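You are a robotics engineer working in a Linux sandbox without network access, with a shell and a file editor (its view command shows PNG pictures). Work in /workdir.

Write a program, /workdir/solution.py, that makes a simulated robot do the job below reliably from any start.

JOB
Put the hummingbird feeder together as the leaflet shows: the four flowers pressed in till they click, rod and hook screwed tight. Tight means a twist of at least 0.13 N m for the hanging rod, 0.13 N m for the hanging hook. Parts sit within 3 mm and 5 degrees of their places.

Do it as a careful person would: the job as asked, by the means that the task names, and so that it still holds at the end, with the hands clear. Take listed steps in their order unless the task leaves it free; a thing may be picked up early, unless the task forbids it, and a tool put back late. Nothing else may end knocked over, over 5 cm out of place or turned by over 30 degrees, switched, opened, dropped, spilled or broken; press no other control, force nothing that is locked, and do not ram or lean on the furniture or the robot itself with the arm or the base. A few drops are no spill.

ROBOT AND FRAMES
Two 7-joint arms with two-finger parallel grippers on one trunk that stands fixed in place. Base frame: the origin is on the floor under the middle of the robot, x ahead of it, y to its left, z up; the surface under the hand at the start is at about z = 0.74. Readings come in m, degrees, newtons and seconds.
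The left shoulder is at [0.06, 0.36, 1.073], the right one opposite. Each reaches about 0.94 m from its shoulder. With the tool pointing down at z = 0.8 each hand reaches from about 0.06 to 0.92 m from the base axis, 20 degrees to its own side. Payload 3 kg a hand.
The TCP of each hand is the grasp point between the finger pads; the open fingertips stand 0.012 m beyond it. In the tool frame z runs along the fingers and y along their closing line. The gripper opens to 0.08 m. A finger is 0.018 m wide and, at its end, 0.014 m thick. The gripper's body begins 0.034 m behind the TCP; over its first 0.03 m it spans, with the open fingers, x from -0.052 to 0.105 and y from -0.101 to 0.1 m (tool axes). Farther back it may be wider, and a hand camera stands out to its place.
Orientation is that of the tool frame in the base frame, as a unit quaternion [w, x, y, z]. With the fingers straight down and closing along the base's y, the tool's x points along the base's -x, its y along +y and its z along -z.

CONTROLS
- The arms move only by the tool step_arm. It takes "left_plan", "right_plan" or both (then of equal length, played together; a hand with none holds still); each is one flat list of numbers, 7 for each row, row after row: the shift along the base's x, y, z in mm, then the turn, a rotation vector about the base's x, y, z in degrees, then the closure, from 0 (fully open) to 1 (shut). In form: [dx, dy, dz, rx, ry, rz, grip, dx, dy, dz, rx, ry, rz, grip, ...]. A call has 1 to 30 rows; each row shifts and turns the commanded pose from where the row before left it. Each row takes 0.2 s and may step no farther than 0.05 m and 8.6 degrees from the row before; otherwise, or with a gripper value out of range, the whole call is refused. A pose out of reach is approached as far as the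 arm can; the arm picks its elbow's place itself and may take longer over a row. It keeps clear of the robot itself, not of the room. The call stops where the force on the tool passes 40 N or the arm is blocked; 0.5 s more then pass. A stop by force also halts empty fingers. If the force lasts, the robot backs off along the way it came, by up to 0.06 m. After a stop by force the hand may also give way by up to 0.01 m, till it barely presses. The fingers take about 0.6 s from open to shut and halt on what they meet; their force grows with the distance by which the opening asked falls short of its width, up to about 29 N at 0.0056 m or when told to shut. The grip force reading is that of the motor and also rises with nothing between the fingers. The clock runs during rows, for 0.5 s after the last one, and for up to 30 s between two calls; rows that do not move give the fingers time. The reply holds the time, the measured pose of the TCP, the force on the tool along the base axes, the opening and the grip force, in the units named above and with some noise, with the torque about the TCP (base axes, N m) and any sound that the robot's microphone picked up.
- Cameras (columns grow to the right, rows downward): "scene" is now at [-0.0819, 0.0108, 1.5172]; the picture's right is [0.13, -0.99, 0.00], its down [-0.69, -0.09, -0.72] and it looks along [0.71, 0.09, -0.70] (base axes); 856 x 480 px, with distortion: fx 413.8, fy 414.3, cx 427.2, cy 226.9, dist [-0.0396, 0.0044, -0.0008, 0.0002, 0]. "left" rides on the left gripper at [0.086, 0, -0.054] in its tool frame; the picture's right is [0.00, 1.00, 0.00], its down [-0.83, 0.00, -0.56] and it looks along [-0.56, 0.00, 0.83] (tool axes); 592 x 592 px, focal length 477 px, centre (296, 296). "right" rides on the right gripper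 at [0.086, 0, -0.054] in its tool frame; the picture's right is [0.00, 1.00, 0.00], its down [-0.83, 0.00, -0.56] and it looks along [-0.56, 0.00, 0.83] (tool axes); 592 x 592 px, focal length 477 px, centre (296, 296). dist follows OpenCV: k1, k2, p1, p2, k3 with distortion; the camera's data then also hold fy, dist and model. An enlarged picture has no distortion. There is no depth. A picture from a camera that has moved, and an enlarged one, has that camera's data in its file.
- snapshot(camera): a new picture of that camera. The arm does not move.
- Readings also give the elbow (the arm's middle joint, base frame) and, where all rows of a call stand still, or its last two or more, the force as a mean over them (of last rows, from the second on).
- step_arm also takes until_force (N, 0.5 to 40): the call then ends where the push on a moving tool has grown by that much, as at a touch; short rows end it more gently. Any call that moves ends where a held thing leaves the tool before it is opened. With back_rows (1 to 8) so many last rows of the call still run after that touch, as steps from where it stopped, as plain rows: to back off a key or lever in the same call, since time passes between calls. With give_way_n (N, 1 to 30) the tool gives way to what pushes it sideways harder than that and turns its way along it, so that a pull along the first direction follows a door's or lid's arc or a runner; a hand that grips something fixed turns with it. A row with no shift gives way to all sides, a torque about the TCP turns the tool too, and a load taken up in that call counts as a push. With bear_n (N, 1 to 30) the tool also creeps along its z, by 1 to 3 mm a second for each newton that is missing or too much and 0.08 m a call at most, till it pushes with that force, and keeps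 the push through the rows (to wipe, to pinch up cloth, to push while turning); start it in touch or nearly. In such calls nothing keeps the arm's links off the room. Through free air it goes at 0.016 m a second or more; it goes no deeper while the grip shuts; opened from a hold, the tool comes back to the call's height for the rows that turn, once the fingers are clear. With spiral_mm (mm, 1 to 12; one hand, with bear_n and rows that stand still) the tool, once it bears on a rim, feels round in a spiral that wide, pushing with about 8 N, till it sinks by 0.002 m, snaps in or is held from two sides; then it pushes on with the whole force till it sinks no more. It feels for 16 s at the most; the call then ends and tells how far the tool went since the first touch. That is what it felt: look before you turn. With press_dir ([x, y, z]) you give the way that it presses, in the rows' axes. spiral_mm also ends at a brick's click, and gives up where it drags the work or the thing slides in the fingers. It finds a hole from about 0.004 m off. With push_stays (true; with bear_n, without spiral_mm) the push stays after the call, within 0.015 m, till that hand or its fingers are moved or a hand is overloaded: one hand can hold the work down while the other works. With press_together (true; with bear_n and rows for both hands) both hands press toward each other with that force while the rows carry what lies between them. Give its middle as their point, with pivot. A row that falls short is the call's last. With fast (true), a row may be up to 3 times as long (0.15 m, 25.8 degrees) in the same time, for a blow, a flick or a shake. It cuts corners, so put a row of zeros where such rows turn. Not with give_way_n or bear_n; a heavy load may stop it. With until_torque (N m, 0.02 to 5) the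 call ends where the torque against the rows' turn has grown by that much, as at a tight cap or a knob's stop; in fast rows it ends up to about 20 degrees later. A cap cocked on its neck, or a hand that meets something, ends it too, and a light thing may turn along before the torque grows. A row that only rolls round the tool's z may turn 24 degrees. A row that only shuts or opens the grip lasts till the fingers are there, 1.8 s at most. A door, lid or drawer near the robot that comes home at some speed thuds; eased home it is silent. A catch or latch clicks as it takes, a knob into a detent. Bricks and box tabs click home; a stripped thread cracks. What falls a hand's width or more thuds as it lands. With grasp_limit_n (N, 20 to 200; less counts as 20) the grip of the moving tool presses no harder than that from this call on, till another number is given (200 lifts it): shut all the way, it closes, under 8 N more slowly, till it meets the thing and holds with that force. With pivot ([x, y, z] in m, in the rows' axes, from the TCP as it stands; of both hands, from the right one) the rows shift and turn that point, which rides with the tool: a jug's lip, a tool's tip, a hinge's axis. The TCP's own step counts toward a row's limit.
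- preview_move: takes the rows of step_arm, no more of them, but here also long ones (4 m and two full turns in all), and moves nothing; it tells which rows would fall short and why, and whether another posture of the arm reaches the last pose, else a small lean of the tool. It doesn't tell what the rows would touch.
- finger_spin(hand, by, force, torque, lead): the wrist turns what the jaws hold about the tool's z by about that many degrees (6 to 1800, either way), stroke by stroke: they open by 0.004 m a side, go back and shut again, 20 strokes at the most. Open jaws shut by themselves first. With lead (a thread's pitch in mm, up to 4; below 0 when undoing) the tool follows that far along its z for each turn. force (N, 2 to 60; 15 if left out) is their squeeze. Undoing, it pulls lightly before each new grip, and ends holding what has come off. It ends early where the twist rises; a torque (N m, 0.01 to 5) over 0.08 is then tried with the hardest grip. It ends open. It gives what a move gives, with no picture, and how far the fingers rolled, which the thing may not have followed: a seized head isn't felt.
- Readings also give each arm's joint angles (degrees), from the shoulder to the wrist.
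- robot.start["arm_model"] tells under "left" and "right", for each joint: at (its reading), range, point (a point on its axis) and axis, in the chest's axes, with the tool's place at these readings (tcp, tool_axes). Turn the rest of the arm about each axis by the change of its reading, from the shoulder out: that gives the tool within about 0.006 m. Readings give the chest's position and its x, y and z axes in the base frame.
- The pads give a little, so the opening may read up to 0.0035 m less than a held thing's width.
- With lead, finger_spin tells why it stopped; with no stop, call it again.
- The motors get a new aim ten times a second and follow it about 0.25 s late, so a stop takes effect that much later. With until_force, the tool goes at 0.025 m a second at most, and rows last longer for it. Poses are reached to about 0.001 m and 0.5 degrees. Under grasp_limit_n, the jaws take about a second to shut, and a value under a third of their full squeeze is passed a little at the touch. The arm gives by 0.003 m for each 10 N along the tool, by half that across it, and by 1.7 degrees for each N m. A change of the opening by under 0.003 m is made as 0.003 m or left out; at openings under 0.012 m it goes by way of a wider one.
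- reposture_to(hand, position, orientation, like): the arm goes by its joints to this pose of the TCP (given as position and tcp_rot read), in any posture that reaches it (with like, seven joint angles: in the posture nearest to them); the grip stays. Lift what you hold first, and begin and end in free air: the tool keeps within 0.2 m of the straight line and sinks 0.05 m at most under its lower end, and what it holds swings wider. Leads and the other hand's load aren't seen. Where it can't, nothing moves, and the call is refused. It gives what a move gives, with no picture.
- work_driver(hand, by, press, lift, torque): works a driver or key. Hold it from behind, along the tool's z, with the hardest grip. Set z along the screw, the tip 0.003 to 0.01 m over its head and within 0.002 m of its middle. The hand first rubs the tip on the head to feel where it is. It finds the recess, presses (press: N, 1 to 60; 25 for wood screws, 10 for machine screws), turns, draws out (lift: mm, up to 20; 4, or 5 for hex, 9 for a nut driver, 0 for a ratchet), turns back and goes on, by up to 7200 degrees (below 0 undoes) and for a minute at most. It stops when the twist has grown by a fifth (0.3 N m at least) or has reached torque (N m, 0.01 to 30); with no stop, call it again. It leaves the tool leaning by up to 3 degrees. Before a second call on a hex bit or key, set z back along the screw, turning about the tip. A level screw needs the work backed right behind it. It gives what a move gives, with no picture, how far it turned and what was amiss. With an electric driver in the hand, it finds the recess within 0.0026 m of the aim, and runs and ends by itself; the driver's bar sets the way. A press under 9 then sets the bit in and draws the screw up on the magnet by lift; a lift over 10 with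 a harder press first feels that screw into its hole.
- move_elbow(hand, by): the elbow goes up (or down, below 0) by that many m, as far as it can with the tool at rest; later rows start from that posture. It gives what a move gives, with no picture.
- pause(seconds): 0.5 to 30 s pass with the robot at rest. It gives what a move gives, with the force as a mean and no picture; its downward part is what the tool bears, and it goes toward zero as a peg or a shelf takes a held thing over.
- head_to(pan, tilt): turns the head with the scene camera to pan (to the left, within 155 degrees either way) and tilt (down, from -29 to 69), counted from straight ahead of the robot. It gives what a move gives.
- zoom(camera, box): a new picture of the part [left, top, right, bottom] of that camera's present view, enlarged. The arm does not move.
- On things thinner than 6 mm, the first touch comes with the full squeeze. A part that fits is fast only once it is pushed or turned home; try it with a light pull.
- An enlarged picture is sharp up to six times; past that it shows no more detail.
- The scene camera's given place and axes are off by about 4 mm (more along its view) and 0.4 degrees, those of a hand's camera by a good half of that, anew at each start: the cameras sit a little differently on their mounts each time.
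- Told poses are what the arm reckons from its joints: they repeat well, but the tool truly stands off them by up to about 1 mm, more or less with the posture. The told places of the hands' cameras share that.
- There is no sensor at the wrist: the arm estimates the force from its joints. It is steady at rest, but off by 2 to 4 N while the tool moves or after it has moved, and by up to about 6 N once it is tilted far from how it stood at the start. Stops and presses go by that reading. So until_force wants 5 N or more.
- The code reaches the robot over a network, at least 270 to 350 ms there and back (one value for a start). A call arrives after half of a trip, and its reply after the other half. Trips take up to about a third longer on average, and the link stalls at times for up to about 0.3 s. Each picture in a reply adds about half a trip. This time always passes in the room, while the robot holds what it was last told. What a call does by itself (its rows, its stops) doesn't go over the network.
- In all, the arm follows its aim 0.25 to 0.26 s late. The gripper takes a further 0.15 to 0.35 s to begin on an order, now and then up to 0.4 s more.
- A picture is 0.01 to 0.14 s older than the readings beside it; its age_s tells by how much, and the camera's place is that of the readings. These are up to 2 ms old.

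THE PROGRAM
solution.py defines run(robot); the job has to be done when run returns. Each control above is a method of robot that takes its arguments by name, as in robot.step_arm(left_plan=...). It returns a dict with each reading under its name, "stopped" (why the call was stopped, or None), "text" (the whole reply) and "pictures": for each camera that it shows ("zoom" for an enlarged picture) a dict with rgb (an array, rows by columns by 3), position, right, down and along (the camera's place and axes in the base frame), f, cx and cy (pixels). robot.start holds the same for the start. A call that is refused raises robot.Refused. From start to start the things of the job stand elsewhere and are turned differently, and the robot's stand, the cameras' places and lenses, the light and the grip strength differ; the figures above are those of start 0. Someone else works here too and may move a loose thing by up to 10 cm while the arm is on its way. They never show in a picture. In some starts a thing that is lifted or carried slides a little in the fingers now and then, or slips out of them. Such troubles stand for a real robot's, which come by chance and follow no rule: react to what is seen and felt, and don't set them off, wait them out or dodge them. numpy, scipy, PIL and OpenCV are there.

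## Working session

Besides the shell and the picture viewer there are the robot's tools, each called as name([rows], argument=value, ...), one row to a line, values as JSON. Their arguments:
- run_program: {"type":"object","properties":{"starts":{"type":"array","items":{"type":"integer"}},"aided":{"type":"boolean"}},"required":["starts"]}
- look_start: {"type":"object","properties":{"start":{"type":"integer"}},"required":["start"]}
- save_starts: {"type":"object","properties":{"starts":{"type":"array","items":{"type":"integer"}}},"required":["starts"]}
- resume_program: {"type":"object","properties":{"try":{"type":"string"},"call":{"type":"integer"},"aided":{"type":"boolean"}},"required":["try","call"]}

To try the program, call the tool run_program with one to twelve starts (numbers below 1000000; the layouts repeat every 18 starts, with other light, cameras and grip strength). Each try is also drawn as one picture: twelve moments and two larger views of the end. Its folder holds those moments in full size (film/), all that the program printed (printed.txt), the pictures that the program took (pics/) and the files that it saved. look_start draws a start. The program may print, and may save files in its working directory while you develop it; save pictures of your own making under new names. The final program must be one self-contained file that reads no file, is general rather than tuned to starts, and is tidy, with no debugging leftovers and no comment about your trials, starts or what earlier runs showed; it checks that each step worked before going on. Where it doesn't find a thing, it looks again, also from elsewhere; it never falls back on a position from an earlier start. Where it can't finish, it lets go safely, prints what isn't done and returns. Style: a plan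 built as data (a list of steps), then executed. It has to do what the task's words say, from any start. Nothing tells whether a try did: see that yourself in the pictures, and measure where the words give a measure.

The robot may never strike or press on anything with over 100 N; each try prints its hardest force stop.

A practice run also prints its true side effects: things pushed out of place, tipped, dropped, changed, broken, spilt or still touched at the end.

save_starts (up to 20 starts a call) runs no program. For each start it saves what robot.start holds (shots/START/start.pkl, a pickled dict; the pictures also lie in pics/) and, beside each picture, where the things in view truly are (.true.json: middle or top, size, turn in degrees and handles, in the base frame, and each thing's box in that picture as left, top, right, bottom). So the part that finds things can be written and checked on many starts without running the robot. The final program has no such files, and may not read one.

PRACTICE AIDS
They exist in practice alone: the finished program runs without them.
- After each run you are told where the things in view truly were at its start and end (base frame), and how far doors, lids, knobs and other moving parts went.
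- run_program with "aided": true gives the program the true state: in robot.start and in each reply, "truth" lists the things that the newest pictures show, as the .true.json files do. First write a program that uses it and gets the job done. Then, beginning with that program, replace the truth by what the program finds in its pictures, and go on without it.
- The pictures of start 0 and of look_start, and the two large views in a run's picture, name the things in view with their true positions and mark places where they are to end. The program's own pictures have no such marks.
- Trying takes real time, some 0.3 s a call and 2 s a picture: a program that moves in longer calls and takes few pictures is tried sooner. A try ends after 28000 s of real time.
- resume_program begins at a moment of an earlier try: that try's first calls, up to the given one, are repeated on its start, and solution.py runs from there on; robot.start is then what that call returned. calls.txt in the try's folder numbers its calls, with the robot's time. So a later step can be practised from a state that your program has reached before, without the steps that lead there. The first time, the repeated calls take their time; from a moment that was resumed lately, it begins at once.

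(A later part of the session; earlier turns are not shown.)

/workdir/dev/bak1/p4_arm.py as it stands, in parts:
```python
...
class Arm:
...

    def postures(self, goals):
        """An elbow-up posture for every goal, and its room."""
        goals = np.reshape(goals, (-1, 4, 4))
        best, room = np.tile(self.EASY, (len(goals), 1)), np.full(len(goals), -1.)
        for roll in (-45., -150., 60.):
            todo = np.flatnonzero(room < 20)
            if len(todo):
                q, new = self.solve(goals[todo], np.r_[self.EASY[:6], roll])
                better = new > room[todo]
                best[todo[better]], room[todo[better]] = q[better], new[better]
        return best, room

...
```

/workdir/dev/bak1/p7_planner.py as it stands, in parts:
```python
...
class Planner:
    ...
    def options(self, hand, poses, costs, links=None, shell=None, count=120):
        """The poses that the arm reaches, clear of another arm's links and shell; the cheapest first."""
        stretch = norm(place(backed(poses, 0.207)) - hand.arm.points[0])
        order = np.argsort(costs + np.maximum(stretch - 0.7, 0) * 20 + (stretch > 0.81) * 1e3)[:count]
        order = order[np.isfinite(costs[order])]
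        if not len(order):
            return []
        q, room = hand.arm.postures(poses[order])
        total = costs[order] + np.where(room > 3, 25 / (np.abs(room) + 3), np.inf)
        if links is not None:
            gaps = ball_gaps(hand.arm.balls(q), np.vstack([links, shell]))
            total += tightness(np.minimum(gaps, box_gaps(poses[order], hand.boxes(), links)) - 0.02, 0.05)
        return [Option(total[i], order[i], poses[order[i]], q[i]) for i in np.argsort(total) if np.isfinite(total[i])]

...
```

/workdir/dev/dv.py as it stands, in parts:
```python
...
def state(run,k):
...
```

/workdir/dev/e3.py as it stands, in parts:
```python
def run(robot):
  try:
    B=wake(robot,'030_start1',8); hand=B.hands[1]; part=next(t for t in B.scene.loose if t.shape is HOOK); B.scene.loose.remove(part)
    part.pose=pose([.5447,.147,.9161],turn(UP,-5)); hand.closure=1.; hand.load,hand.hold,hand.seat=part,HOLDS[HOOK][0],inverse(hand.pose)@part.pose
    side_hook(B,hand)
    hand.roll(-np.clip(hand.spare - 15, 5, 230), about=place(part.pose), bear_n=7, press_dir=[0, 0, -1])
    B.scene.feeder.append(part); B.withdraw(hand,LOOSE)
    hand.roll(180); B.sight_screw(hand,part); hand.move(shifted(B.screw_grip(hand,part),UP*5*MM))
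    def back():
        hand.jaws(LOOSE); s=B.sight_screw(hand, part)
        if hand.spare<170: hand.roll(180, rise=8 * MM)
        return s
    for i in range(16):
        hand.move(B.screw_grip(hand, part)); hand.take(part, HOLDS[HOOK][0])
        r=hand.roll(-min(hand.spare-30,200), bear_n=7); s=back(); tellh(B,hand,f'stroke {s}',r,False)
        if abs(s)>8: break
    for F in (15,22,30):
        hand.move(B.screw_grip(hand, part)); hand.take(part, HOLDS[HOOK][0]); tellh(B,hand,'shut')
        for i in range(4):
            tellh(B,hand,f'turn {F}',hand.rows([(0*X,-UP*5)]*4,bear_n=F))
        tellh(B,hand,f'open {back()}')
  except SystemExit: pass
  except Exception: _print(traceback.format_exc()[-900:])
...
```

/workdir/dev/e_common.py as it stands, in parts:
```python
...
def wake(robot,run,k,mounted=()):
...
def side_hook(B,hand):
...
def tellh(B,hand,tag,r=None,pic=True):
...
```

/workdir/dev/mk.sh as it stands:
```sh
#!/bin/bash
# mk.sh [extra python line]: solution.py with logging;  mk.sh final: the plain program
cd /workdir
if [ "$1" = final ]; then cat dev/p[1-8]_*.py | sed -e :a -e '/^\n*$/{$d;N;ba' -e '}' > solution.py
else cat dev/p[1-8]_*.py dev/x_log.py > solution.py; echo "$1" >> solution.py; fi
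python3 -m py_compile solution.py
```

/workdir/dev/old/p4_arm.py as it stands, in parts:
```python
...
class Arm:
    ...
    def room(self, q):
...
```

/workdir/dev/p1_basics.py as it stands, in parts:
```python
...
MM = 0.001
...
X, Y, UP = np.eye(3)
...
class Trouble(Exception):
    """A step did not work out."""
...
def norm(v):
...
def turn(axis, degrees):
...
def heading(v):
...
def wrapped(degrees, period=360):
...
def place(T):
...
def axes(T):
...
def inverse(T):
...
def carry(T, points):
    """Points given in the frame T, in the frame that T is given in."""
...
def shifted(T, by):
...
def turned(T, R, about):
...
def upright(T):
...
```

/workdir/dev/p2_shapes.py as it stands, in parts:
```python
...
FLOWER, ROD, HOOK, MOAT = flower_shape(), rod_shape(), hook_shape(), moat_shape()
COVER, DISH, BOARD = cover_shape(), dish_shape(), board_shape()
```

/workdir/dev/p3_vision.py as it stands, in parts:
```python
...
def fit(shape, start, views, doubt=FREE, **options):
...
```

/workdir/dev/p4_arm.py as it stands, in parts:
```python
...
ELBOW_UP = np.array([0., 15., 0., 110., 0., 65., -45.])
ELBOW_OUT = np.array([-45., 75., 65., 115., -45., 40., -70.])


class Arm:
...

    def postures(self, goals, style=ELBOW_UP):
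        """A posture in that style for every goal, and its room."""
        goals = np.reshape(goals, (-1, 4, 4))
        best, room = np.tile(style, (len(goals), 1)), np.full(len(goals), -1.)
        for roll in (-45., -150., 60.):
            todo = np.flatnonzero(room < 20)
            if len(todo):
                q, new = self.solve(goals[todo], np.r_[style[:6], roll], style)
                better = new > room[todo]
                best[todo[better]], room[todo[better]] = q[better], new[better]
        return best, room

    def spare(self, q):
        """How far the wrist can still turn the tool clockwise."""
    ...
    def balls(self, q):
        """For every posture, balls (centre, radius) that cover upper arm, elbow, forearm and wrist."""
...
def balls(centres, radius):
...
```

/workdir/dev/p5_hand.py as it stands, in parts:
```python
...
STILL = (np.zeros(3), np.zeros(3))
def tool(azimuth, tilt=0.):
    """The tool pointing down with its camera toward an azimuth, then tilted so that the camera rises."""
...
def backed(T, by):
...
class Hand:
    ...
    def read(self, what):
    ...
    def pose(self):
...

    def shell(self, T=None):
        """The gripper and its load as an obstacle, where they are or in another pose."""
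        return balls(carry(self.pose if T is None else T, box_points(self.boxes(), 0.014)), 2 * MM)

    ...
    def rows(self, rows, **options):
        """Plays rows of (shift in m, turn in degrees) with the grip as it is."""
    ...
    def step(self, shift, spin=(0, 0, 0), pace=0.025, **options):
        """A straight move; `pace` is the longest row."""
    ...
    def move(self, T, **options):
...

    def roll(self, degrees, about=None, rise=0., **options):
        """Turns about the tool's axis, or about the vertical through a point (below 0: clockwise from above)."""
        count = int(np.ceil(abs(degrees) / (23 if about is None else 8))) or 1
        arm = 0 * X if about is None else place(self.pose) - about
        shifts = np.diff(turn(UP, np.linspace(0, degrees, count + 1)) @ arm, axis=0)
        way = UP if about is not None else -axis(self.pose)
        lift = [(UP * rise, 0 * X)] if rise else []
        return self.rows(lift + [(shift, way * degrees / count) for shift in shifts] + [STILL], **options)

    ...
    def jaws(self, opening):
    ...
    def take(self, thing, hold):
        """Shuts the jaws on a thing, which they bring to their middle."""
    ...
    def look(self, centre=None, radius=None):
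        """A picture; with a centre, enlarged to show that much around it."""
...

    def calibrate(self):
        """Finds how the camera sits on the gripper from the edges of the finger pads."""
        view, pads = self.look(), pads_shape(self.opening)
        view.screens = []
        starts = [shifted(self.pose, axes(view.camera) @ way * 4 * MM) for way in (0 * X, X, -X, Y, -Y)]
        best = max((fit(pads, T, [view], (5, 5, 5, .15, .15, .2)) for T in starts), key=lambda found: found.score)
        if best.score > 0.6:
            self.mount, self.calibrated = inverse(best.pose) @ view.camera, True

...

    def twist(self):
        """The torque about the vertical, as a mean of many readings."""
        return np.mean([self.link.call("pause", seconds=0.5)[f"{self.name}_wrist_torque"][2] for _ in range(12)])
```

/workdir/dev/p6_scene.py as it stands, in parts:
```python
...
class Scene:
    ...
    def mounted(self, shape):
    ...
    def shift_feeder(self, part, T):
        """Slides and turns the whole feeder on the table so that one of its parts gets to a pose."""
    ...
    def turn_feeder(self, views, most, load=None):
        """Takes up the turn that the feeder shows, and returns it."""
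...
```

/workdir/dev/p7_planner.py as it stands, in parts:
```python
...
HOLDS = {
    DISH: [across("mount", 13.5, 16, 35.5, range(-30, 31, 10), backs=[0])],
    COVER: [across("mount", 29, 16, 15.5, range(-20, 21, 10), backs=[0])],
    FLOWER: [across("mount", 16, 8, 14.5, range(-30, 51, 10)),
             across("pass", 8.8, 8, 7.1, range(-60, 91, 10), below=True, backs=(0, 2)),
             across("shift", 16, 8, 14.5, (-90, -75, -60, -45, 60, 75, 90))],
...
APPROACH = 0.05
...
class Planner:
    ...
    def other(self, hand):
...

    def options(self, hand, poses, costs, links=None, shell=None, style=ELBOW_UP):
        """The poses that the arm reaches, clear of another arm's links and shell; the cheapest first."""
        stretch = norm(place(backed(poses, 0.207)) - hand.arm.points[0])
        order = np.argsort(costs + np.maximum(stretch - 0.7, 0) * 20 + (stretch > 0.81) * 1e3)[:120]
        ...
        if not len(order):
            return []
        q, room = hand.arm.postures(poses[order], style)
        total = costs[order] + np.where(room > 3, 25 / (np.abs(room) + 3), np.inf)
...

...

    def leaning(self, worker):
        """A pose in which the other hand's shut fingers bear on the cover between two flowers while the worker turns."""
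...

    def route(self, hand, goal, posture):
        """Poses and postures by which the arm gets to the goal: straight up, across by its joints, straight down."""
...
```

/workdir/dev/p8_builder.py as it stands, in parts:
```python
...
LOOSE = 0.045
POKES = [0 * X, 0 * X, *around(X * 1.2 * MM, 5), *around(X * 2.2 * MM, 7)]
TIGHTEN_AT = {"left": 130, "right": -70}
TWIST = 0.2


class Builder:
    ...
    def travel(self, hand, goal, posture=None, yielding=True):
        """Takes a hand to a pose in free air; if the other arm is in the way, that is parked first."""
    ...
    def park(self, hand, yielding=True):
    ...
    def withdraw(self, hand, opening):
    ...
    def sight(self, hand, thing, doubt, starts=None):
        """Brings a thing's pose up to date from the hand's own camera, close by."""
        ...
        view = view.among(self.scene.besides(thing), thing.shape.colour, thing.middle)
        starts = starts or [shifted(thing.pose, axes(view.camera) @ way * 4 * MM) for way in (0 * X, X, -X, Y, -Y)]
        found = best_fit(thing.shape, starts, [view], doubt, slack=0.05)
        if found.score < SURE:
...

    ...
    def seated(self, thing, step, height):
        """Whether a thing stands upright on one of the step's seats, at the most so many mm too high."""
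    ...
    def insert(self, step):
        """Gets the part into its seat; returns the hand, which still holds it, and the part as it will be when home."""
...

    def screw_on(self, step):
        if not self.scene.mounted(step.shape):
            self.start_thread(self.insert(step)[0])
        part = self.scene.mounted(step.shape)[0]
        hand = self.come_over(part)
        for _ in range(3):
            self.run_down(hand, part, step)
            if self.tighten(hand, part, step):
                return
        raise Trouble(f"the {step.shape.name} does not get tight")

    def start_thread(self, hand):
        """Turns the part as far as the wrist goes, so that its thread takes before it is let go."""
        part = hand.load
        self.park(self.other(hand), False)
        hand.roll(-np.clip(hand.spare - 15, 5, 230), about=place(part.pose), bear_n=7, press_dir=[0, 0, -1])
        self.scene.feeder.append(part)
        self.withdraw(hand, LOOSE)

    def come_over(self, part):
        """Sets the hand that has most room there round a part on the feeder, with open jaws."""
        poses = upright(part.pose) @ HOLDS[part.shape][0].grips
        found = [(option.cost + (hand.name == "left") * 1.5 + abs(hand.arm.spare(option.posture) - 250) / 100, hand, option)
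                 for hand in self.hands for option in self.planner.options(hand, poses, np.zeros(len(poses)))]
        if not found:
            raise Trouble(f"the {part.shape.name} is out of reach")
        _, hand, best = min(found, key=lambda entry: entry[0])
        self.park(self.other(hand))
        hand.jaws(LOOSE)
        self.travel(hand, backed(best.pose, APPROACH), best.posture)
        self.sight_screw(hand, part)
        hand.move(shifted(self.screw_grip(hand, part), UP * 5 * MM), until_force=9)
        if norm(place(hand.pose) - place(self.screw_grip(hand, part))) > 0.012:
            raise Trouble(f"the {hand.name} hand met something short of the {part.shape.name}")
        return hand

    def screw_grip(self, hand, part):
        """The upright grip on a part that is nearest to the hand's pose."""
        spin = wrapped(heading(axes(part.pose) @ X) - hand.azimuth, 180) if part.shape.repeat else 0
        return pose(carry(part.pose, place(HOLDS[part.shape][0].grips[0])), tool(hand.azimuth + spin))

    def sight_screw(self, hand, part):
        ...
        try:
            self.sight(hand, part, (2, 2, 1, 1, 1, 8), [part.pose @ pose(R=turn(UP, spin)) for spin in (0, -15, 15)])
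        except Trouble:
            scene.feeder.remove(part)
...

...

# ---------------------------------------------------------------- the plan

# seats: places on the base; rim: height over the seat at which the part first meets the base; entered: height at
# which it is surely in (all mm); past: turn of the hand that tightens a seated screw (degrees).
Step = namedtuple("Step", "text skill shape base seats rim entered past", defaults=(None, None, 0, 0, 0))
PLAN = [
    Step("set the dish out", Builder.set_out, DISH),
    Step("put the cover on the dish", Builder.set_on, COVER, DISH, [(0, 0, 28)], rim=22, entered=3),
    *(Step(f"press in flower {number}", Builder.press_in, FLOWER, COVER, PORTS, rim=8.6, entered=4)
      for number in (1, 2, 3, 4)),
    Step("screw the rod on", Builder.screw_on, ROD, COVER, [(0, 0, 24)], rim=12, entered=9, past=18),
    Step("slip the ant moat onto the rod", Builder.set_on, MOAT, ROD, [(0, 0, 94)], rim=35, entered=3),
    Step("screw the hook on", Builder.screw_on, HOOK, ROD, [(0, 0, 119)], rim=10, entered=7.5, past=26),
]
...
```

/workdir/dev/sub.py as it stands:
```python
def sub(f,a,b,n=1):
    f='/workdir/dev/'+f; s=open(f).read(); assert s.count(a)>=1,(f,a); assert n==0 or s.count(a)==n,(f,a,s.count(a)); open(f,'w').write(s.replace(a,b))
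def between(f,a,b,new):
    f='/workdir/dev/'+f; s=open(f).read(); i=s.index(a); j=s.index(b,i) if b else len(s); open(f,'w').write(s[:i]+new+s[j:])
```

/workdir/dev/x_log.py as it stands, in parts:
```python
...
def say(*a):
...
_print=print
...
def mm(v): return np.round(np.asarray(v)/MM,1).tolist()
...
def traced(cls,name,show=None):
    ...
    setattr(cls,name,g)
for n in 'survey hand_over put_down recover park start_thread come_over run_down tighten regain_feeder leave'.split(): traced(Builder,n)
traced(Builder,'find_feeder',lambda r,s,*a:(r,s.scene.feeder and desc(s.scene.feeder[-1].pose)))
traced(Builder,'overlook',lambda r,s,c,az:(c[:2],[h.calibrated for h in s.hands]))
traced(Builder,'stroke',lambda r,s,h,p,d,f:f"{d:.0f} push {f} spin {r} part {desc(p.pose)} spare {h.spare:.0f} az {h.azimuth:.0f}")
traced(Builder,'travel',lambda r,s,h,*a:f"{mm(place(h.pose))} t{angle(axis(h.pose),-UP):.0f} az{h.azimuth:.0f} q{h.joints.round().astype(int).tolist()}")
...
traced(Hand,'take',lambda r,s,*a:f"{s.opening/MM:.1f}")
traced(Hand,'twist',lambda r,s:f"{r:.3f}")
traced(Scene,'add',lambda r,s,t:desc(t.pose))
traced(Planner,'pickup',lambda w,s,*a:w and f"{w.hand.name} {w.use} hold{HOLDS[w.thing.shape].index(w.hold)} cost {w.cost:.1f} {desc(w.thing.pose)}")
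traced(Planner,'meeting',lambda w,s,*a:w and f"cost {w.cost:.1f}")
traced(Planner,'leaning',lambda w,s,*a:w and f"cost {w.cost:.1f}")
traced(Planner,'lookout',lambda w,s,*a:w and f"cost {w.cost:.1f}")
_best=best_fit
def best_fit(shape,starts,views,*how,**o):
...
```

View /workdir/v.png

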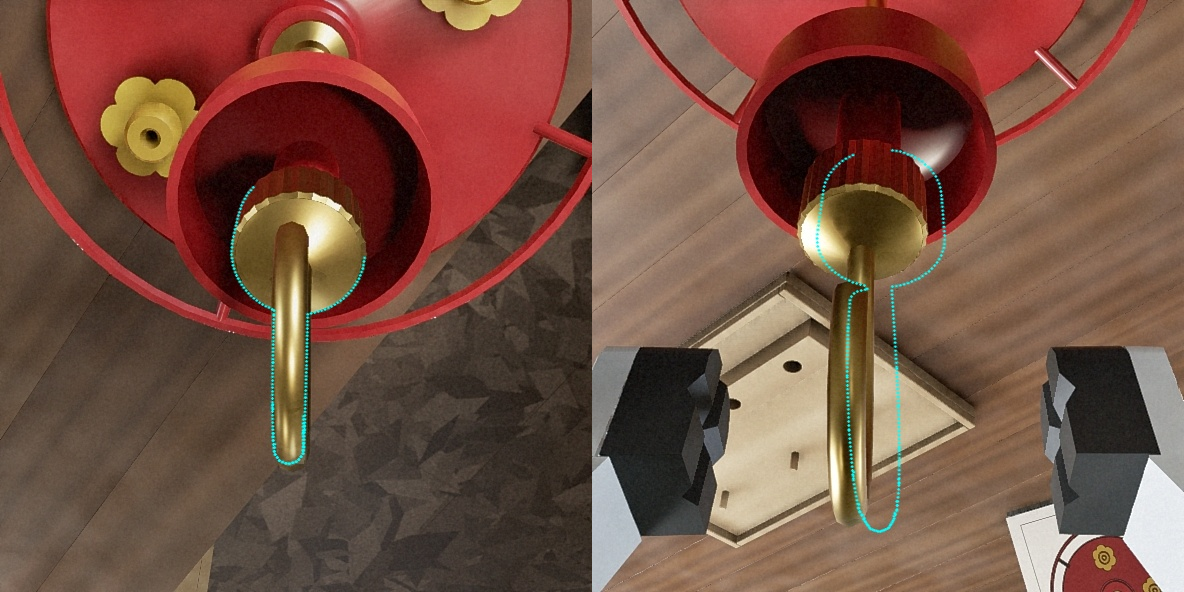

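```bash
cd /workdir; python3 - <<'E'
exec(open('dev/sub.py').read())
sub('dev/p8_builder.py',"""            self.sight(hand, part, (2, 2, 1, 1, 1, 8), [part.pose @ pose(R=turn(UP, spin)) for spin in (0, -15, 15)])
""","""            self.sight(hand, part, (4, 4, 1, 1, 1, 10))
""")
s=open('dev/e3.py').read()
s=s.replace("r=hand.roll(-min(hand.spare-30,200), bear_n=7); s=back(); tellh(B,hand,f'stroke {s}',r,False)","r=hand.roll(-min(hand.spare-30,200), bear_n=7); tellh(B,hand,'turned',r,False); s=back()")
open('dev/e3.py','w').write(s)
E
dev/mk.sh "$(cat dev/e_common.py dev/e3.py)"
```

```text
Traceback (most recent call last):
  File "<stdin>", line 2, in <module>
  File "<string>", line 2, in sub
FileNotFoundError: [Errno 2] No such file or directory: '/workdir/dev/dev/p8_builder.py'
```

resume_program(try="030_start1", call=486, aided=true)

```text
start 1: the program ran to its end; ended at 990 s after 114 calls; force stops 0; side effects: none; picture: runs/035_start1/film.png
truly, at the start (base frame, m): nectar dish middle [0.787, 0.116, 0.772], turned -88.0 degrees; feeder cover middle [0.655, 0.334, 0.752], turned -101.0 degrees; ant moat middle [0.767, -0.073, 0.76], turned -90.0 degrees; feeder flower middle [0.678, 0.029, 0.753], turned 14.0 degrees; feeder flower middle [0.638, -0.12, 0.751], turned 171.0 degrees; feeder flower middle [0.827, -0.26, 0.751], turned 171.0 degrees; feeder flower middle [0.641, -0.163, 0.751], turned -82.0 degrees; hanging rod middle [0.767, -0.135, 0.812], turned -90.0 degrees; hanging hook middle [0.671, -0.219, 0.778], turned -43.0 degrees; feeder parts board middle [0.735, -0.135, 0.753], turned -90.0 degrees
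truly, at the end (base frame, m): nectar dish middle [0.548, 0.152, 0.772], turned -5.0 degrees; feeder cover middle [0.548, 0.152, 0.78], turned 41.0 degrees; ant moat middle [0.548, 0.152, 0.899], turned -147.0 degrees; feeder flower middle [0.509, 0.118, 0.781], turned -109.0 degrees; feeder flower middle [0.583, 0.113, 0.781], turned 131.0 degrees; feeder flower middle [0.514, 0.192, 0.781], turned -20.0 degrees; feeder flower middle [0.587, 0.187, 0.781], turned 161.0 degrees; hanging rod middle [0.548, 0.152, 0.857], turned 103.0 degrees; hanging hook middle [0.548, 0.152, 0.945], turned 78.0 degrees; feeder parts board middle [0.735, -0.135, 0.753], turned -90.0 degrees
```

```bash
cd /workdir; d=$(ls -d runs/* | tail -1); grep -v 'take hook' $d/log.txt | cut -c14-240; cp $d/side.jpg v.jpg
```

```text
 travel left -> [498.7, 415.7, 959.9] t34 az100 q[-8, -4, -9, 143, 42, 55, -126]
 sight right hook 0.89 moved(tool) [-0.6, -0.3, 0.4] 1.6deg [544.6, 147.1, 914.9] t1.5 h124
 sight right hook 0.67 moved(tool) [-0.3, -0.4, -1.1] 0.9deg [546.4, 146.5, 914.6] t1.4 h-41
 stroke -14.5 az  -40.9 hook [545.0, 148.0, 946.0] t0 y-41.0 cover 45.0 rod-dish 108.0 hook-rod -148.0 at [546.0, 148.0] Tz 0.03 F [-0.5, -0.9, 7.1] open 44.3 tcp [544.4, 147.9, 968.1] 
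 shut       az  -40.9 hook [545.0, 148.0, 946.0] t0 y-41.0 cover 45.0 rod-dish 108.0 hook-rod -148.0 at [545.0, 148.0] Tz 0.03 F [1.2, 0.3, 1.5] open 3.7 tcp [546.6, 146.0, 968.7] 
 turn 15    az  -61.2 hook [545.0, 149.0, 946.0] t0 y-61.0 cover 44.0 rod-dish 108.0 hook-rod -167.0 at [545.0, 149.0] Tz 0.15 F [-0.5, -2.5, 14.1] open 3.7 tcp [546.0, 146.7, 968.6] 
 turn 15    az  -81.1 hook [545.0, 150.0, 946.0] t0 y-81.0 cover 43.0 rod-dish 108.0 hook-rod 174.0 at [545.0, 150.0] Tz 0.14 F [-2.5, -1.6, 13.6] open 3.7 tcp [545.6, 147.3, 968.6] 
 turn 15    az -101.0 hook [545.0, 150.0, 946.0] t0 y-101.0 cover 43.0 rod-dish 109.0 hook-rod 154.0 at [545.0, 151.0] Tz 0.0 F [-4.0, 0.4, 14.5] open 3.7 tcp [544.8, 147.4, 968.7] 
 turn 15    az -120.8 hook [546.0, 151.0, 946.0] t0 y-121.0 cover 41.0 rod-dish 109.0 hook-rod 135.0 at [547.0, 151.0] Tz 0.15 F [-1.1, 3.0, 13.5] open 3.7 tcp [545.4, 148.6, 968.5] 
 sight right hook 0.77 moved(tool) [-1.6, 0.1, -1.0] 0.8deg [546.5, 151.0, 915.4] t1.0 h-121
 open -3.5  az   58.8 hook [546.0, 151.0, 946.0] t0 y-121.0 cover 41.0 rod-dish 109.0 hook-rod 135.0 at [546.0, 151.0] Tz -0.01 F [-0.1, 0.3, 0.5] open 45.0 tcp [546.7, 145.6, 968.7] 
 shut       az   58.8 hook [546.0, 151.0, 946.0] t0 y-121.0 cover 41.0 rod-dish 109.0 hook-rod 135.0 at [546.0, 151.0] Tz -0.02 F [1.2, -0.4, 0.6] open 3.4 tcp [546.2, 151.0, 969.0] 
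 turn 22    az   38.7 hook [546.0, 152.0, 946.0] t0 y-141.0 cover 41.0 rod-dish 108.0 hook-rod 116.0 at [546.0, 152.0] Tz 0.05 F [-1.7, -6.0, 24.1] open 3.4 tcp [546.6, 151.8, 968.8] 
 turn 22    az   19.0 hook [546.0, 152.0, 946.0] t0 y-161.0 cover 41.0 rod-dish 108.0 hook-rod 96.0 at [546.0, 152.0] Tz 0.03 F [-1.8, -5.9, 22.0] open 3.4 tcp [546.5, 152.0, 968.7] 
 turn 22    az   -1.1 hook [546.0, 152.0, 946.0] t0 y179.0 cover 41.0 rod-dish 109.0 hook-rod 76.0 at [546.0, 152.0] Tz 0.07 F [-2.1, -5.3, 24.1] open 3.4 tcp [546.5, 152.1, 968.6] 
 turn 22    az  -21.0 hook [546.0, 152.0, 945.0] t0 y159.0 cover 41.0 rod-dish 109.0 hook-rod 56.0 at [546.0, 152.0] Tz 0.12 F [-2.5, -3.8, 21.2] open 3.4 tcp [546.5, 152.0, 968.5] 
 sight right hook 0.85 moved(tool) [-0.9, -0.0, 0.1] 1.3deg [545.5, 152.5, 914.8] t0.9 h158
 open -1.5  az  -21.0 hook [546.0, 152.0, 946.0] t0 y159.0 cover 41.0 rod-dish 109.0 hook-rod 56.0 at [546.0, 153.0] Tz 0.1 F [0.3, 0.2, -0.1] open 45.0 tcp [546.5, 152.1, 968.6] 
 shut       az  -21.9 hook [546.0, 152.0, 946.0] t0 y159.0 cover 41.0 rod-dish 109.0 hook-rod 56.0 at [546.0, 152.0] Tz 0.26 F [1.3, 1.3, 0.2] open 3.1 tcp [544.8, 152.1, 955.9] 
 turn 30    az  -42.3 hook [547.0, 152.0, 945.0] t0 y137.0 cover 41.0 rod-dish 108.0 hook-rod 34.0 at [547.0, 152.0] Tz 0.0 F [-5.5, -5.8, 27.7] open 3.1 tcp [545.7, 152.4, 955.6] 
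 turn 30    az  -62.3 hook [547.0, 152.0, 945.0] t0 y118.0 cover 41.0 rod-dish 108.0 hook-rod 15.0 at [547.0, 152.0] Tz 0.04 F [-2.7, -4.6, 31.4] open 3.1 tcp [546.1, 152.5, 955.4] 
 turn 30    az  -82.1 hook [547.0, 152.0, 945.0] t0 y98.0 cover 41.0 rod-dish 108.0 hook-rod -5.0 at [547.0, 152.0] Tz -0.02 F [-1.7, -5.2, 29.7] open 3.1 tcp [546.6, 152.8, 955.1] 
 turn 30    az -102.2 hook [547.0, 152.0, 945.0] t0 y78.0 cover 41.0 rod-dish 108.0 hook-rod -25.0 at [547.0, 152.0] Tz -0.05 F [-2.6, -5.9, 29.8] open 3.1 tcp [546.8, 152.9, 954.7] 
 sight right hook 0.80 moved(tool) [0.3, -1.5, -0.8] 0.7deg [548.2, 152.6, 914.4] t1.2 h77
 open 0.5   az   77.7 hook [548.0, 152.0, 945.0] t0 y78.0 cover 41.0 rod-dish 108.0 hook-rod -25.0 at [548.0, 152.0] Tz -0.03 F [0.6, 0.3, 0.5] open 45.0 tcp [544.6, 151.6, 945.2] 
```

```bash
cd /workdir; cat dev/sub.py; mkdir -p dev/bak2; cp dev/p*.py dev/x_log.py dev/bak2/; python3 - <<'E'
exec(open('dev/sub.py').read())
s=open('dev/p8_builder.py').read()
a=s.index("    def screw_on(self, step):"); b=s.index("# ---------------------------------------------------------------- the plan")
new='''    def screw_on(self, step):
        """Screws a part down till the whole feeder turns along with it, at last under a firm push against the table."""
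        if not self.scene.mounted(step.shape):
            self.start_thread(self.insert(step)[0])
        part = self.scene.mounted(step.shape)[0]
        hand = self.come_over(part)
        for _ in range(30):
            spin = self.stroke(hand, part, 225 if hand.spare > 240 else 135, LIGHT)
            if abs(spin) > 8 and self.seated(part, step, 1.6) and abs(self.stroke(hand, part, 45, FIRM)) > 12:
                self.stroke(hand, part, 45, HARD)
                return self.withdraw(hand, LOOSE)
        raise Trouble(f"the {part.shape.name} does not get tight")

    def start_thread(self, hand):
        """Turns the part as far as the wrist goes, so that its thread takes before it is let go."""
        part = hand.load
        self.park(self.other(hand), False)
        hand.roll(-np.clip(hand.spare - 15, 5, 230), about=place(part.pose), bear_n=LIGHT, press_dir=[0, 0, -1])
        self.scene.feeder.append(part)
        self.withdraw(hand, LOOSE)

    def come_over(self, part):
        """Sets a hand round a part on the feeder, with open jaws and its wrist wound back."""
        poses = upright(part.pose) @ HOLDS[part.shape][0].grips
        found = [(option.cost + 3 * norm(place(hand.pose) - part.middle) + abs(hand.arm.spare(option.posture) - 80) / 50, hand, option)
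                 for hand in self.hands for option in self.planner.options(hand, poses, np.zeros(len(poses)))]
        if not found:
            raise Trouble(f"the {part.shape.name} is out of reach")
        _, hand, best = min(found, key=lambda entry: entry[0])
        self.park(self.other(hand))
        hand.jaws(LOOSE)
        self.travel(hand, backed(best.pose, APPROACH), best.posture)
        self.sight_screw(hand, part)
        hand.move(shifted(self.screw_grip(hand, part), UP * 5 * MM), until_force=9)
        if norm(place(hand.pose) - place(self.screw_grip(hand, part))) > 0.02:
            raise Trouble(f"the {hand.name} hand met something short of the {part.shape.name}")
        self.rewind(hand, part)
        return hand

    def screw_grip(self, hand, part):
        """The upright grip on a part that is nearest to the hand's pose."""
        spin = wrapped(heading(axes(part.pose) @ X) - hand.azimuth, 180) if part.shape.repeat else 0
        return pose(carry(part.pose, place(HOLDS[part.shape][0].grips[0])), tool(hand.azimuth + spin))

    def sight_screw(self, hand, part):
        """Checks that a part stands on its thread; returns where."""
        starts = [T @ pose(R=turn(UP, spin)) for T in hand.nudged(part.pose) for spin in ((0, 20) if part.shape.repeat else (0,))]
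        try:
            self.sight(hand, part, (3, 3, 1, 1, 1, 10), starts)
        except Trouble:
            self.scene.feeder.remove(part)
            self.scene.loose.append(part)
            raise
        part.pose = upright(part.pose)
        return place(part.pose)

    def rewind(self, hand, part):
        """Turns the open hand back by half a turn, with a look from either side; returns how far the feeder has turned."""
        scene, spots = self.scene, [self.sight_screw(hand, part)]
        if hand.spare < 160:
            hand.roll(180, first=place(self.screw_grip(hand, part)) - place(hand.pose) + UP * 8 * MM)
            spots.append(self.sight_screw(hand, part))
        seen, cover = pose(np.mean(spots, 0), axes(part.pose)), scene.mounted(COVER)[0]
        scene.shift_feeder(cover, pose(place(seen), axes(cover.pose)))
        spin = scene.turn_feeder([hand.look()], 45)
        part.pose = seen
        return spin

    def stroke(self, hand, part, degrees, push):
        """One turn of the part under a push; returns how far the feeder turned along."""
        hand.move(self.screw_grip(hand, part))
        hand.take(part, HOLDS[part.shape][0])
        if push == LIGHT:
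            hand.roll(-degrees, bear_n=push)
        else:
            hand.rows([STILL] * 4 + [(0 * X, -UP * degrees / 12)] * 12 + [STILL], bear_n=push)
            hand.rows([STILL] * 8, bear_n=3)
        hand.jaws(LOOSE)
        return self.rewind(hand, part)


'''
s=s[:a]+new+s[b:]
s=s.replace('''TIGHTEN_AT = {"left": 130, "right": -70}
TWIST = 0.2
''','''# Pushes on a screw (N). The feeder's friction on the table holds about 0.011 N m of twist for each newton.
LIGHT, FIRM, HARD = 7, 17, 27
''')
s=s.replace('''# seats: places on the base; rim: height over the seat at which the part first meets the base; entered: height at
# which it is surely in (all mm); past: turn of the hand that tightens a seated screw (degrees).
Step = namedtuple("Step", "text skill shape base seats rim entered past", defaults=(None, None, 0, 0, 0))''','''# seats: places on the base; rim: height over the seat at which the part first meets the base; entered: height at
# which it is surely in (all mm).
Step = namedtuple("Step", "text skill shape base seats rim entered", defaults=(None, None, 0, 0))''')
s=s.replace(", past=18","").replace(", past=26","")
s=s.replace('''        starts = starts or [shifted(thing.pose, axes(view.camera) @ way * 4 * MM) for way in (0 * X, X, -X, Y, -Y)]
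        found = best_fit(thing.shape, starts, [view], doubt, slack=0.05)''','''        found = best_fit(thing.shape, starts or hand.nudged(thing.pose), [view], doubt, slack=0.05)''')
open('dev/p8_builder.py','w').write(s)

s=open('dev/p7_planner.py').read()
a=s.index("    def leaning(self, worker):"); b=s.index("    def route(self")
s=s[:a]+s[b:]
s=s.replace("links=None, shell=None, style=ELBOW_UP)","links=None, shell=None)").replace("postures(poses[order], style)","postures(poses[order])")
open('dev/p7_planner.py','w').write(s)

s=open('dev/p4_arm.py').read()
s=s.replace("ELBOW_OUT = np.array([-45., 75., 65., 115., -45., 40., -70.])\n","")
s=s.replace('''    def postures(self, goals, style=ELBOW_UP):
        """A posture in that style for every goal, and its room."""''','''    def postures(self, goals):
        """A posture with the elbow up for every goal, and its room."""''')
s=s.replace("np.tile(style, (len(goals), 1))","np.tile(ELBOW_UP, (len(goals), 1))").replace("np.r_[style[:6], roll], style)","np.r_[ELBOW_UP[:6], roll], ELBOW_UP)")
open('dev/p4_arm.py','w').write(s)

s=open('dev/p5_hand.py').read()
a=s.index("    def twist(self):")
s=s[:a].rstrip('\n')+'\n\n\n'
s=s.replace('''    def roll(self, degrees, about=None, rise=0., **options):
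        """Turns about the tool's axis, or about the vertical through a point (below 0: clockwise from above)."""''','''    def roll(self, degrees, about=None, first=None, **options):
        """Turns about the tool's axis or the vertical through a point (below 0: clockwise from above), after a first shift."""''')
s=s.replace('''        lift = [(UP * rise, 0 * X)] if rise else []
        return self.rows(lift +''','''        lead = [] if first is None else [(first, 0 * X), STILL]
        return self.rows(lead +''')
s=s.replace('''    def calibrate(self):''','''    def nudged(self, T):
        """A pose, and that pose shifted a little to each side of the camera's view."""
        return [shifted(T, axes(self.pose @ self.mount) @ way * 4 * MM) for way in (0 * X, X, -X, Y, -Y)]

    def calibrate(self):''')
s=s.replace('''        starts = [shifted(self.pose, axes(view.camera) @ way * 4 * MM) for way in (0 * X, X, -X, Y, -Y)]
        best = max((fit(pads, T, [view], (5, 5, 5, .15, .15, .2)) for T in starts), key=lambda found: found.score)''','''        best = max((fit(pads, T, [view], (5, 5, 5, .15, .15, .2)) for T in self.nudged(self.pose)), key=lambda found: found.score)''')
s=s.replace('''    def shell(self, T=None):
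        """The gripper and its load as an obstacle, where they are or in another pose."""
        return balls(carry(self.pose if T is None else T, box_points''','''    def shell(self):
        """The gripper and its load as an obstacle."""
        return balls(carry(self.pose, box_points''')
open('dev/p5_hand.py','w').write(s)

s=open('dev/x_log.py').read()
s=s.replace(" run_down tighten "," ").replace("""traced(Hand,'twist',lambda r,s:f"{r:.3f}")\n""","").replace("""traced(Planner,'leaning',lambda w,s,*a:w and f"cost {w.cost:.1f}")\n""","")
s=s.replace('''spare {h.spare:.0f} az {h.azimuth:.0f}")''','''spare {h.spare:.0f} az {h.azimuth:.0f} {angles(s)}")
def angles(B):
    if 'truth' not in B.link.state: return ''
    t={x['name'].split()[-1]:x for x in B.link.state['truth']}; y=lambda k:t[k]['yaw'] if k in t else np.nan
    return f"TRUE at {mm(t['cover']['centre'])[:2] if 'cover' in t else ''} cover {y('cover')} rod-cover {wrapped(y('rod')-y('cover'))} hook-cover {wrapped(y('hook')-y('cover'))}"''')
open('dev/x_log.py','w').write(s)
E
grep -n 'style\|ELBOW' dev/p*.py
cat > dev/e3.py <<'E'
def run(robot):
  try:
    B=wake(robot,'030_start1',8); hand=B.hands[1]; part=next(t for t in B.scene.loose if t.shape is HOOK); B.scene.loose.remove(part)
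    part.pose=pose([.5447,.147,.9161],turn(UP,-5)); hand.closure=1.; hand.load,hand.hold,hand.seat=part,HOLDS[HOOK][0],inverse(hand.pose)@part.pose
    B.start_thread(hand); B.screw_on(PLAN[-1])
    say('MORE'); hand=B.come_over(part); side_hook(B,hand)
    for F in (22,30):
        hand.move(B.screw_grip(hand, part)); hand.take(part, HOLDS[HOOK][0]); tellh(B,hand,'shut')
        for i in range(4):
            tellh(B,hand,f'turn {F}',hand.rows([STILL]*3+[(0*X,-UP*4)]*4,bear_n=F))
        tellh(B,hand,'eased',hand.rows([STILL] * 8, bear_n=3)); hand.jaws(LOOSE); tellh(B,hand,f'open {B.rewind(hand,part)}')
  except SystemExit: pass
  except Exception: _print(traceback.format_exc()[-900:])
LIMIT=9999
E
dev/mk.sh "$(cat dev/e_common.py dev/e3.py)"
```

```text
def sub(f,a,b,n=1):
    f='/workdir/dev/'+f; s=open(f).read(); assert s.count(a)>=1,(f,a); assert n==0 or s.count(a)==n,(f,a,s.count(a)); open(f,'w').write(s.replace(a,b))
def between(f,a,b,new):
    f='/workdir/dev/'+f; s=open(f).read(); i=s.index(a); j=s.index(b,i) if b else len(s); open(f,'w').write(s[:i]+new+s[j:])
dev/p4_arm.py:3:ELBOW_UP = np.array([0., 15., 0., 110., 0., 65., -45.])
dev/p4_arm.py:29:    def solve(self, goals, seed, style=None):
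dev/p4_arm.py:30:        """Postures near the seeds or the style that reach the goals, and their room to the joint limits (below 0: none)."""
dev/p4_arm.py:34:        for rest in range(8 if style is None else 45, -1, -1):
dev/p4_arm.py:43:                wish = (style - q) * [.02, 0, .08, 0, .05, 0, 0] + 0.5 * (np.clip(q, self.low + 25, self.high - 25) - q)
dev/p4_arm.py:53:        best, room = np.tile(ELBOW_UP, (len(goals), 1)), np.full(len(goals), -1.)
dev/p4_arm.py:57:                q, new = self.solve(goals[todo], np.r_[ELBOW_UP[:6], roll], ELBOW_UP)
```

resume_program(try="030_start1", call=486, aided=true)

```text
start 1: the program ran to its end; ended at 1175 s after 206 calls; force stops 0; side effects: none; picture: runs/036_start1/film.png
truly, at the start (base frame, m): nectar dish middle [0.787, 0.116, 0.772], turned -88.0 degrees; feeder cover middle [0.655, 0.334, 0.752], turned -101.0 degrees; ant moat middle [0.767, -0.073, 0.76], turned -90.0 degrees; feeder flower middle [0.678, 0.029, 0.753], turned 14.0 degrees; feeder flower middle [0.638, -0.12, 0.751], turned 171.0 degrees; feeder flower middle [0.827, -0.26, 0.751], turned 171.0 degrees; feeder flower middle [0.641, -0.163, 0.751], turned -82.0 degrees; hanging rod middle [0.767, -0.135, 0.812], turned -90.0 degrees; hanging hook middle [0.671, -0.219, 0.778], turned -43.0 degrees; feeder parts board middle [0.735, -0.135, 0.753], turned -90.0 degrees
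truly, at the end (base frame, m): nectar dish middle [0.551, 0.159, 0.772], turned 46.0 degrees; feeder cover middle [0.551, 0.16, 0.78], turned 93.0 degrees; ant moat middle [0.551, 0.159, 0.899], turned -108.0 degrees; feeder flower middle [0.553, 0.108, 0.781], turned -57.0 degrees; feeder flower middle [0.603, 0.162, 0.781], turned -177.0 degrees; feeder flower middle [0.499, 0.157, 0.781], turned 31.0 degrees; feeder flower middle [0.548, 0.212, 0.781], turned -147.0 degrees; hanging rod middle [0.551, 0.159, 0.857], turned 144.0 degrees; hanging hook middle [0.551, 0.159, 0.941], turned -13.0 degrees; feeder parts board middle [0.735, -0.135, 0.753], turned -90.0 degrees
```

```bash
cd /workdir; d=$(ls -d runs/* | tail -1); grep -v -e 'take hook' -e park -e travel $d/log.txt | sed 's/sight right hook/S/; s/moved(tool)//' | cut -c7-240
```

```text
 850.8] start_thread right
 865.9] come_over hook
 871.5]  S 0.79  [0.8, -0.0, -0.4] 0.5deg [544.3, 147.2, 916.2] t0.6 h125
 875.4]  S 0.68  [0.0, -0.4, -0.1] 0.6deg [544.2, 146.8, 916.2] t0.6 h124
 879.2]  S 0.81  [-0.8, -0.4, 0.6] 0.7deg [543.8, 147.9, 915.6] t0.7 h124
 888.9]  S 0.72  [0.3, -0.2, 0.3] 1.0deg [545.0, 146.7, 915.2] t1.4 h-11
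 892.8]  S 0.83  [-1.3, -0.5, 0.2] 1.1deg [543.2, 147.3, 915.0] t1.1 h-11
 892.8] stroke right hook -> 135 push 7 spin 1.0 part [544.1, 147.0, 915.1] t0.0 h-11 spare 230 az -11 TRUE at [544.0, 148.0] cover 59.0 rod-cover 62.0 hook-cover -69.0
 903.1]  S 0.74  [0.4, -0.3, 0.1] 0.8deg [545.5, 147.8, 915.1] t1.5 h-147
 907.0]  S 0.87  [-1.1, -0.4, 0.1] 0.6deg [544.1, 147.4, 914.9] t0.6 h-147
 907.0] stroke right hook -> 135 push 7 spin -2.0 part [544.8, 147.6, 915.0] t0.0 h-147 spare 271 az 34 TRUE at [545.0, 148.0] cover 58.0 rod-cover 62.0 hook-cover 155.0
 917.8]  S 0.71  [-0.3, 0.0, 0.0] 0.8deg [546.0, 148.4, 914.6] t0.4 h-11
 921.6]  S 0.76  [-0.9, -0.5, 0.7] 1.1deg [544.7, 149.0, 913.9] t1.1 h-13
 921.6] stroke right hook -> 225 push 7 spin -1.5 part [545.3, 148.7, 914.3] t0.0 h-13 spare 229 az -12 TRUE at [546.0, 149.0] cover 56.0 rod-cover 62.0 hook-cover -68.0
 931.4]  S 0.71  [0.1, -0.2, 0.1] 1.0deg [546.8, 149.4, 914.0] t1.3 h-148
 935.2]  S 0.87  [-1.3, -0.3, -0.0] 0.9deg [545.2, 148.6, 914.1] t0.9 h-148
 935.2] stroke right hook -> 135 push 7 spin -0.5 part [546.0, 149.0, 914.1] t0.0 h-148 spare 270 az 32 TRUE at [546.0, 150.0] cover 55.0 rod-cover 63.0 hook-cover 157.0
 946.0]  S 0.73  [0.1, -0.5, -0.1] 1.1deg [548.1, 150.7, 913.6] t1.5 h-13
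 950.2]  S 0.79  [-0.8, -0.1, 0.6] 1.4deg [546.6, 151.0, 913.0] t1.4 h-15
 950.2] stroke right hook -> 225 push 7 spin -4.5 part [547.3, 150.9, 913.3] t0.0 h-15 spare 227 az -13 TRUE at [548.0, 152.0] cover 51.0 rod-cover 62.0 hook-cover -64.0
 959.9]  S 0.72  [-0.0, -0.0, -0.0] 0.8deg [547.6, 151.3, 912.9] t0.6 h-149
 963.7]  S 0.79  [0.0, -0.3, -1.5] 0.3deg [547.5, 151.6, 914.5] t0.3 h-150
 963.7] stroke right hook -> 135 push 7 spin 0.0 part [547.6, 151.4, 913.7] t0.0 h-150 spare 269 az 31 TRUE at [547.0, 152.0] cover 50.0 rod-cover 62.0 hook-cover 160.0
 975.0]  S 0.67  [-1.6, -0.4, 0.3] 1.0deg [549.0, 153.2, 912.5] t0.5 h-16
 979.0]  S 0.79  [-0.8, -0.6, 0.3] 1.5deg [547.6, 154.1, 912.2] t1.5 h-17
 979.0] stroke right hook -> 225 push 7 spin -5.5 part [548.3, 153.7, 912.3] t0.0 h-17 spare 226 az -15 TRUE at [549.0, 154.0] cover 46.0 rod-cover 62.0 hook-cover -62.0
 989.1]  S 0.73  [-0.1, -0.2, 0.1] 0.3deg [549.5, 153.8, 912.0] t0.9 h-152
 993.2]  S 0.87  [-1.1, -0.3, -0.1] 0.8deg [548.0, 153.3, 912.2] t0.8 h-152
 993.2] stroke right hook -> 135 push 7 spin -0.5 part [548.8, 153.6, 912.1] t0.0 h-152 spare 266 az 28 TRUE at [549.0, 154.0] cover 45.0 rod-cover 62.0 hook-cover 162.0
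1004.5]  S 0.71  [-0.4, -0.3, -0.0] 1.1deg [549.0, 153.9, 911.9] t0.4 h-18
1008.3]  S 0.83  [-0.3, -0.4, 0.7] 1.1deg [548.3, 154.5, 911.2] t1.1 h-18
1008.3] stroke right hook -> 225 push 7 spin -0.5 part [548.6, 154.2, 911.6] t0.0 h-18 spare 224 az -17 TRUE at [549.0, 155.0] cover 44.0 rod-cover 62.0 hook-cover -62.0
1018.2]  S 0.73  [0.5, -0.3, -0.1] 0.8deg [549.5, 154.5, 911.0] t1.1 h-153
1022.1]  S 0.80  [-1.0, -0.3, 0.7] 0.6deg [548.1, 154.1, 910.4] t0.6 h-154
1022.1] stroke right hook -> 135 push 7 spin -0.5 part [548.8, 154.3, 910.7] t0.0 h-154 spare 265 az 26 TRUE at [549.0, 155.0] cover 44.0 rod-cover 62.0 hook-cover 162.0
1032.7]  S 0.68  [0.1, -0.8, -1.1] 0.8deg [547.6, 154.2, 911.1] t0.5 h-20
1036.7]  S 0.84  [0.4, -0.4, 0.7] 1.5deg [547.3, 154.6, 910.4] t1.5 h-20
1036.7] stroke right hook -> 225 push 7 spin -2.0 part [547.5, 154.4, 910.8] t0.0 h-20 spare 221 az -19 TRUE at [548.0, 155.0] cover 42.0 rod-cover 62.0 hook-cover -61.0
1046.8]  S 0.74  [0.5, -0.5, 0.1] 0.7deg [548.4, 155.1, 910.5] t1.0 h-155
1050.6]  S 0.81  [-1.0, 0.2, 0.4] 1.1deg [547.1, 154.1, 910.0] t1.1 h-155
1050.6] stroke right hook -> 135 push 7 spin -36.0 part [547.7, 154.6, 910.2] t0.0 h-155 spare 263 az 25 TRUE at [548.0, 154.0] cover -85.0 rod-cover 63.0 hook-cover -70.0
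1064.3]  S 0.78  [-0.7, -1.1, 0.8] 0.9deg [547.2, 156.5, 909.5] t0.6 h159
1064.3] stroke right hook -> 45 push 17 spin -34.0 part [547.2, 156.5, 909.5] t0.0 h159 spare 221 az -20 TRUE at [548.0, 155.0] cover -118.0 rod-cover 61.0 hook-cover -82.0
1077.3]  S 0.69  [0.1, -2.9, 0.3] 0.7deg [548.6, 159.1, 909.2] t1.2 h113
1077.3] stroke right hook -> 45 push 27 spin -32.5 part [548.6, 159.1, 909.2] t0.0 h113 spare 178 az -66 TRUE at [549.0, 157.0] cover -150.0 rod-cover 55.0 hook-cover -96.0
1080.3] MORE
1080.3] come_over hook
1081.9]  S 0.87  [0.8, -0.2, 0.1] 0.6deg [549.0, 158.6, 909.1] t0.6 h113
1085.7]  S 0.71  [1.1, -0.5, 1.4] 1.0deg [550.4, 158.0, 907.8] t1.0 h113
1098.8] shut       az  -66.6 hook [550.0, 158.0, 941.0] t0 y114.0 cover -151.0 rod-dish 102.0 hook-rod -151.0 at [549.0, 158.0] Tz 0.02 F [0.3, -0.7, 0.5] open 4.0 tcp [550.1, 158.2, 960.9] 
1103.7] turn 22    az  -82.5 hook [552.0, 160.0, 941.0] t0 y99.0 cover -165.0 rod-dish 101.0 hook-rod -151.0 at [551.0, 160.0] Tz 0.42 F [0.4, 1.2, 21.4] open 3.7 tcp [552.2, 160.3, 960.2] 
1108.7] turn 22    az  -98.3 hook [552.0, 160.0, 941.0] t0 y83.0 cover -180.0 rod-dish 101.0 hook-rod -152.0 at [551.0, 160.0] Tz 0.34 F [0.9, 0.2, 21.6] open 3.4 tcp [552.2, 159.8, 959.8] 
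1113.5] turn 22    az -114.2 hook [551.0, 160.0, 941.0] t0 y67.0 cover 166.0 rod-dish 101.0 hook-rod -153.0 at [551.0, 160.0] Tz 0.27 F [1.5, 0.6, 22.3] open 3.4 tcp [551.5, 160.2, 959.6] 
1118.4] turn 22    az -130.3 hook [552.0, 160.0, 941.0] t0 y51.0 cover 150.0 rod-dish 100.0 hook-rod -153.0 at [551.0, 160.0] Tz 0.32 F [0.6, -1.0, 22.3] open 3.4 tcp [551.8, 159.8, 959.3] 
1123.4] eased      az -130.5 hook [551.0, 158.0, 941.0] t0 y50.0 cover 150.0 rod-dish 101.0 hook-rod -154.0 at [550.0, 158.0] Tz 0.02 F [0.9, -0.6, 3.1] open 3.4 tcp [551.0, 158.3, 959.5] 
1126.2] S 0.66  [-2.3, -0.6, -2.8] 0.1deg [552.5, 159.7, 909.0] t0.2 h49
1130.1] S 0.73  [-2.4, -0.3, -1.5] 0.8deg [550.6, 157.8, 910.5] t0.8 h51
1135.0] open 30.5  az   49.0 hook [551.0, 158.0, 941.0] t0 y50.0 cover 150.0 rod-dish 101.0 hook-rod -154.0 at [550.0, 158.0] Tz -0.04 F [-0.3, -0.2, 1.8] open 45.0 tcp [552.1, 159.9, 969.8] 
1141.9] shut       az   50.9 hook [551.0, 158.0, 941.0] t0 y51.0 cover 150.0 rod-dish 100.0 hook-rod -153.0 at [550.0, 158.0] Tz 0.12 F [-1.1, 0.5, 2.9] open 3.7 tcp [551.9, 158.7, 964.1] 
1146.8] turn 30    az   35.4 hook [553.0, 160.0, 941.0] t0 y36.0 cover 137.0 rod-dish 100.0 hook-rod -154.0 at [553.0, 160.0] Tz 0.3 F [0.5, 0.0, 29.6] open 3.7 tcp [554.2, 160.7, 963.8] 
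1151.6] turn 30    az   19.2 hook [553.0, 161.0, 941.0] t0 y20.0 cover 123.0 rod-dish 99.0 hook-rod -156.0 at [553.0, 161.0] Tz 0.54 F [1.0, -0.1, 30.9] open 3.7 tcp [554.3, 161.5, 963.7] 
1156.4] turn 30    az    3.3 hook [552.0, 161.0, 941.0] t0 y4.0 cover 109.0 rod-dish 99.0 hook-rod -157.0 at [552.0, 161.0] Tz 0.37 F [-0.7, -2.2, 29.9] open 3.7 tcp [553.8, 161.2, 963.7] 
1161.4] turn 30    az  -12.9 hook [553.0, 161.0, 941.0] t0 y-12.0 cover 94.0 rod-dish 98.0 hook-rod -157.0 at [553.0, 161.0] Tz 0.33 F [0.6, 0.6, 29.0] open 3.7 tcp [553.9, 160.7, 963.9] 
1166.6] eased      az  -13.1 hook [551.0, 159.0, 941.0] t0 y-13.0 cover 93.0 rod-dish 98.0 hook-rod -157.0 at [551.0, 160.0] Tz 0.01 F [0.6, 1.6, 2.9] open 3.7 tcp [552.2, 158.9, 963.9] 
1169.2] S 0.84  [-1.3, -0.3, -0.6] 1.2deg [550.5, 159.4, 910.3] t0.8 h-14
1173.8] open 32.5  az  -13.1 hook [551.0, 159.0, 941.0] t0 y-13.0 cover 93.0 rod-dish 98.0 hook-rod -157.0 at [551.0, 160.0] Tz -0.02 F [0.6, 0.3, 1.8] open 45.0 tcp [552.1, 158.5, 963.0] 
```

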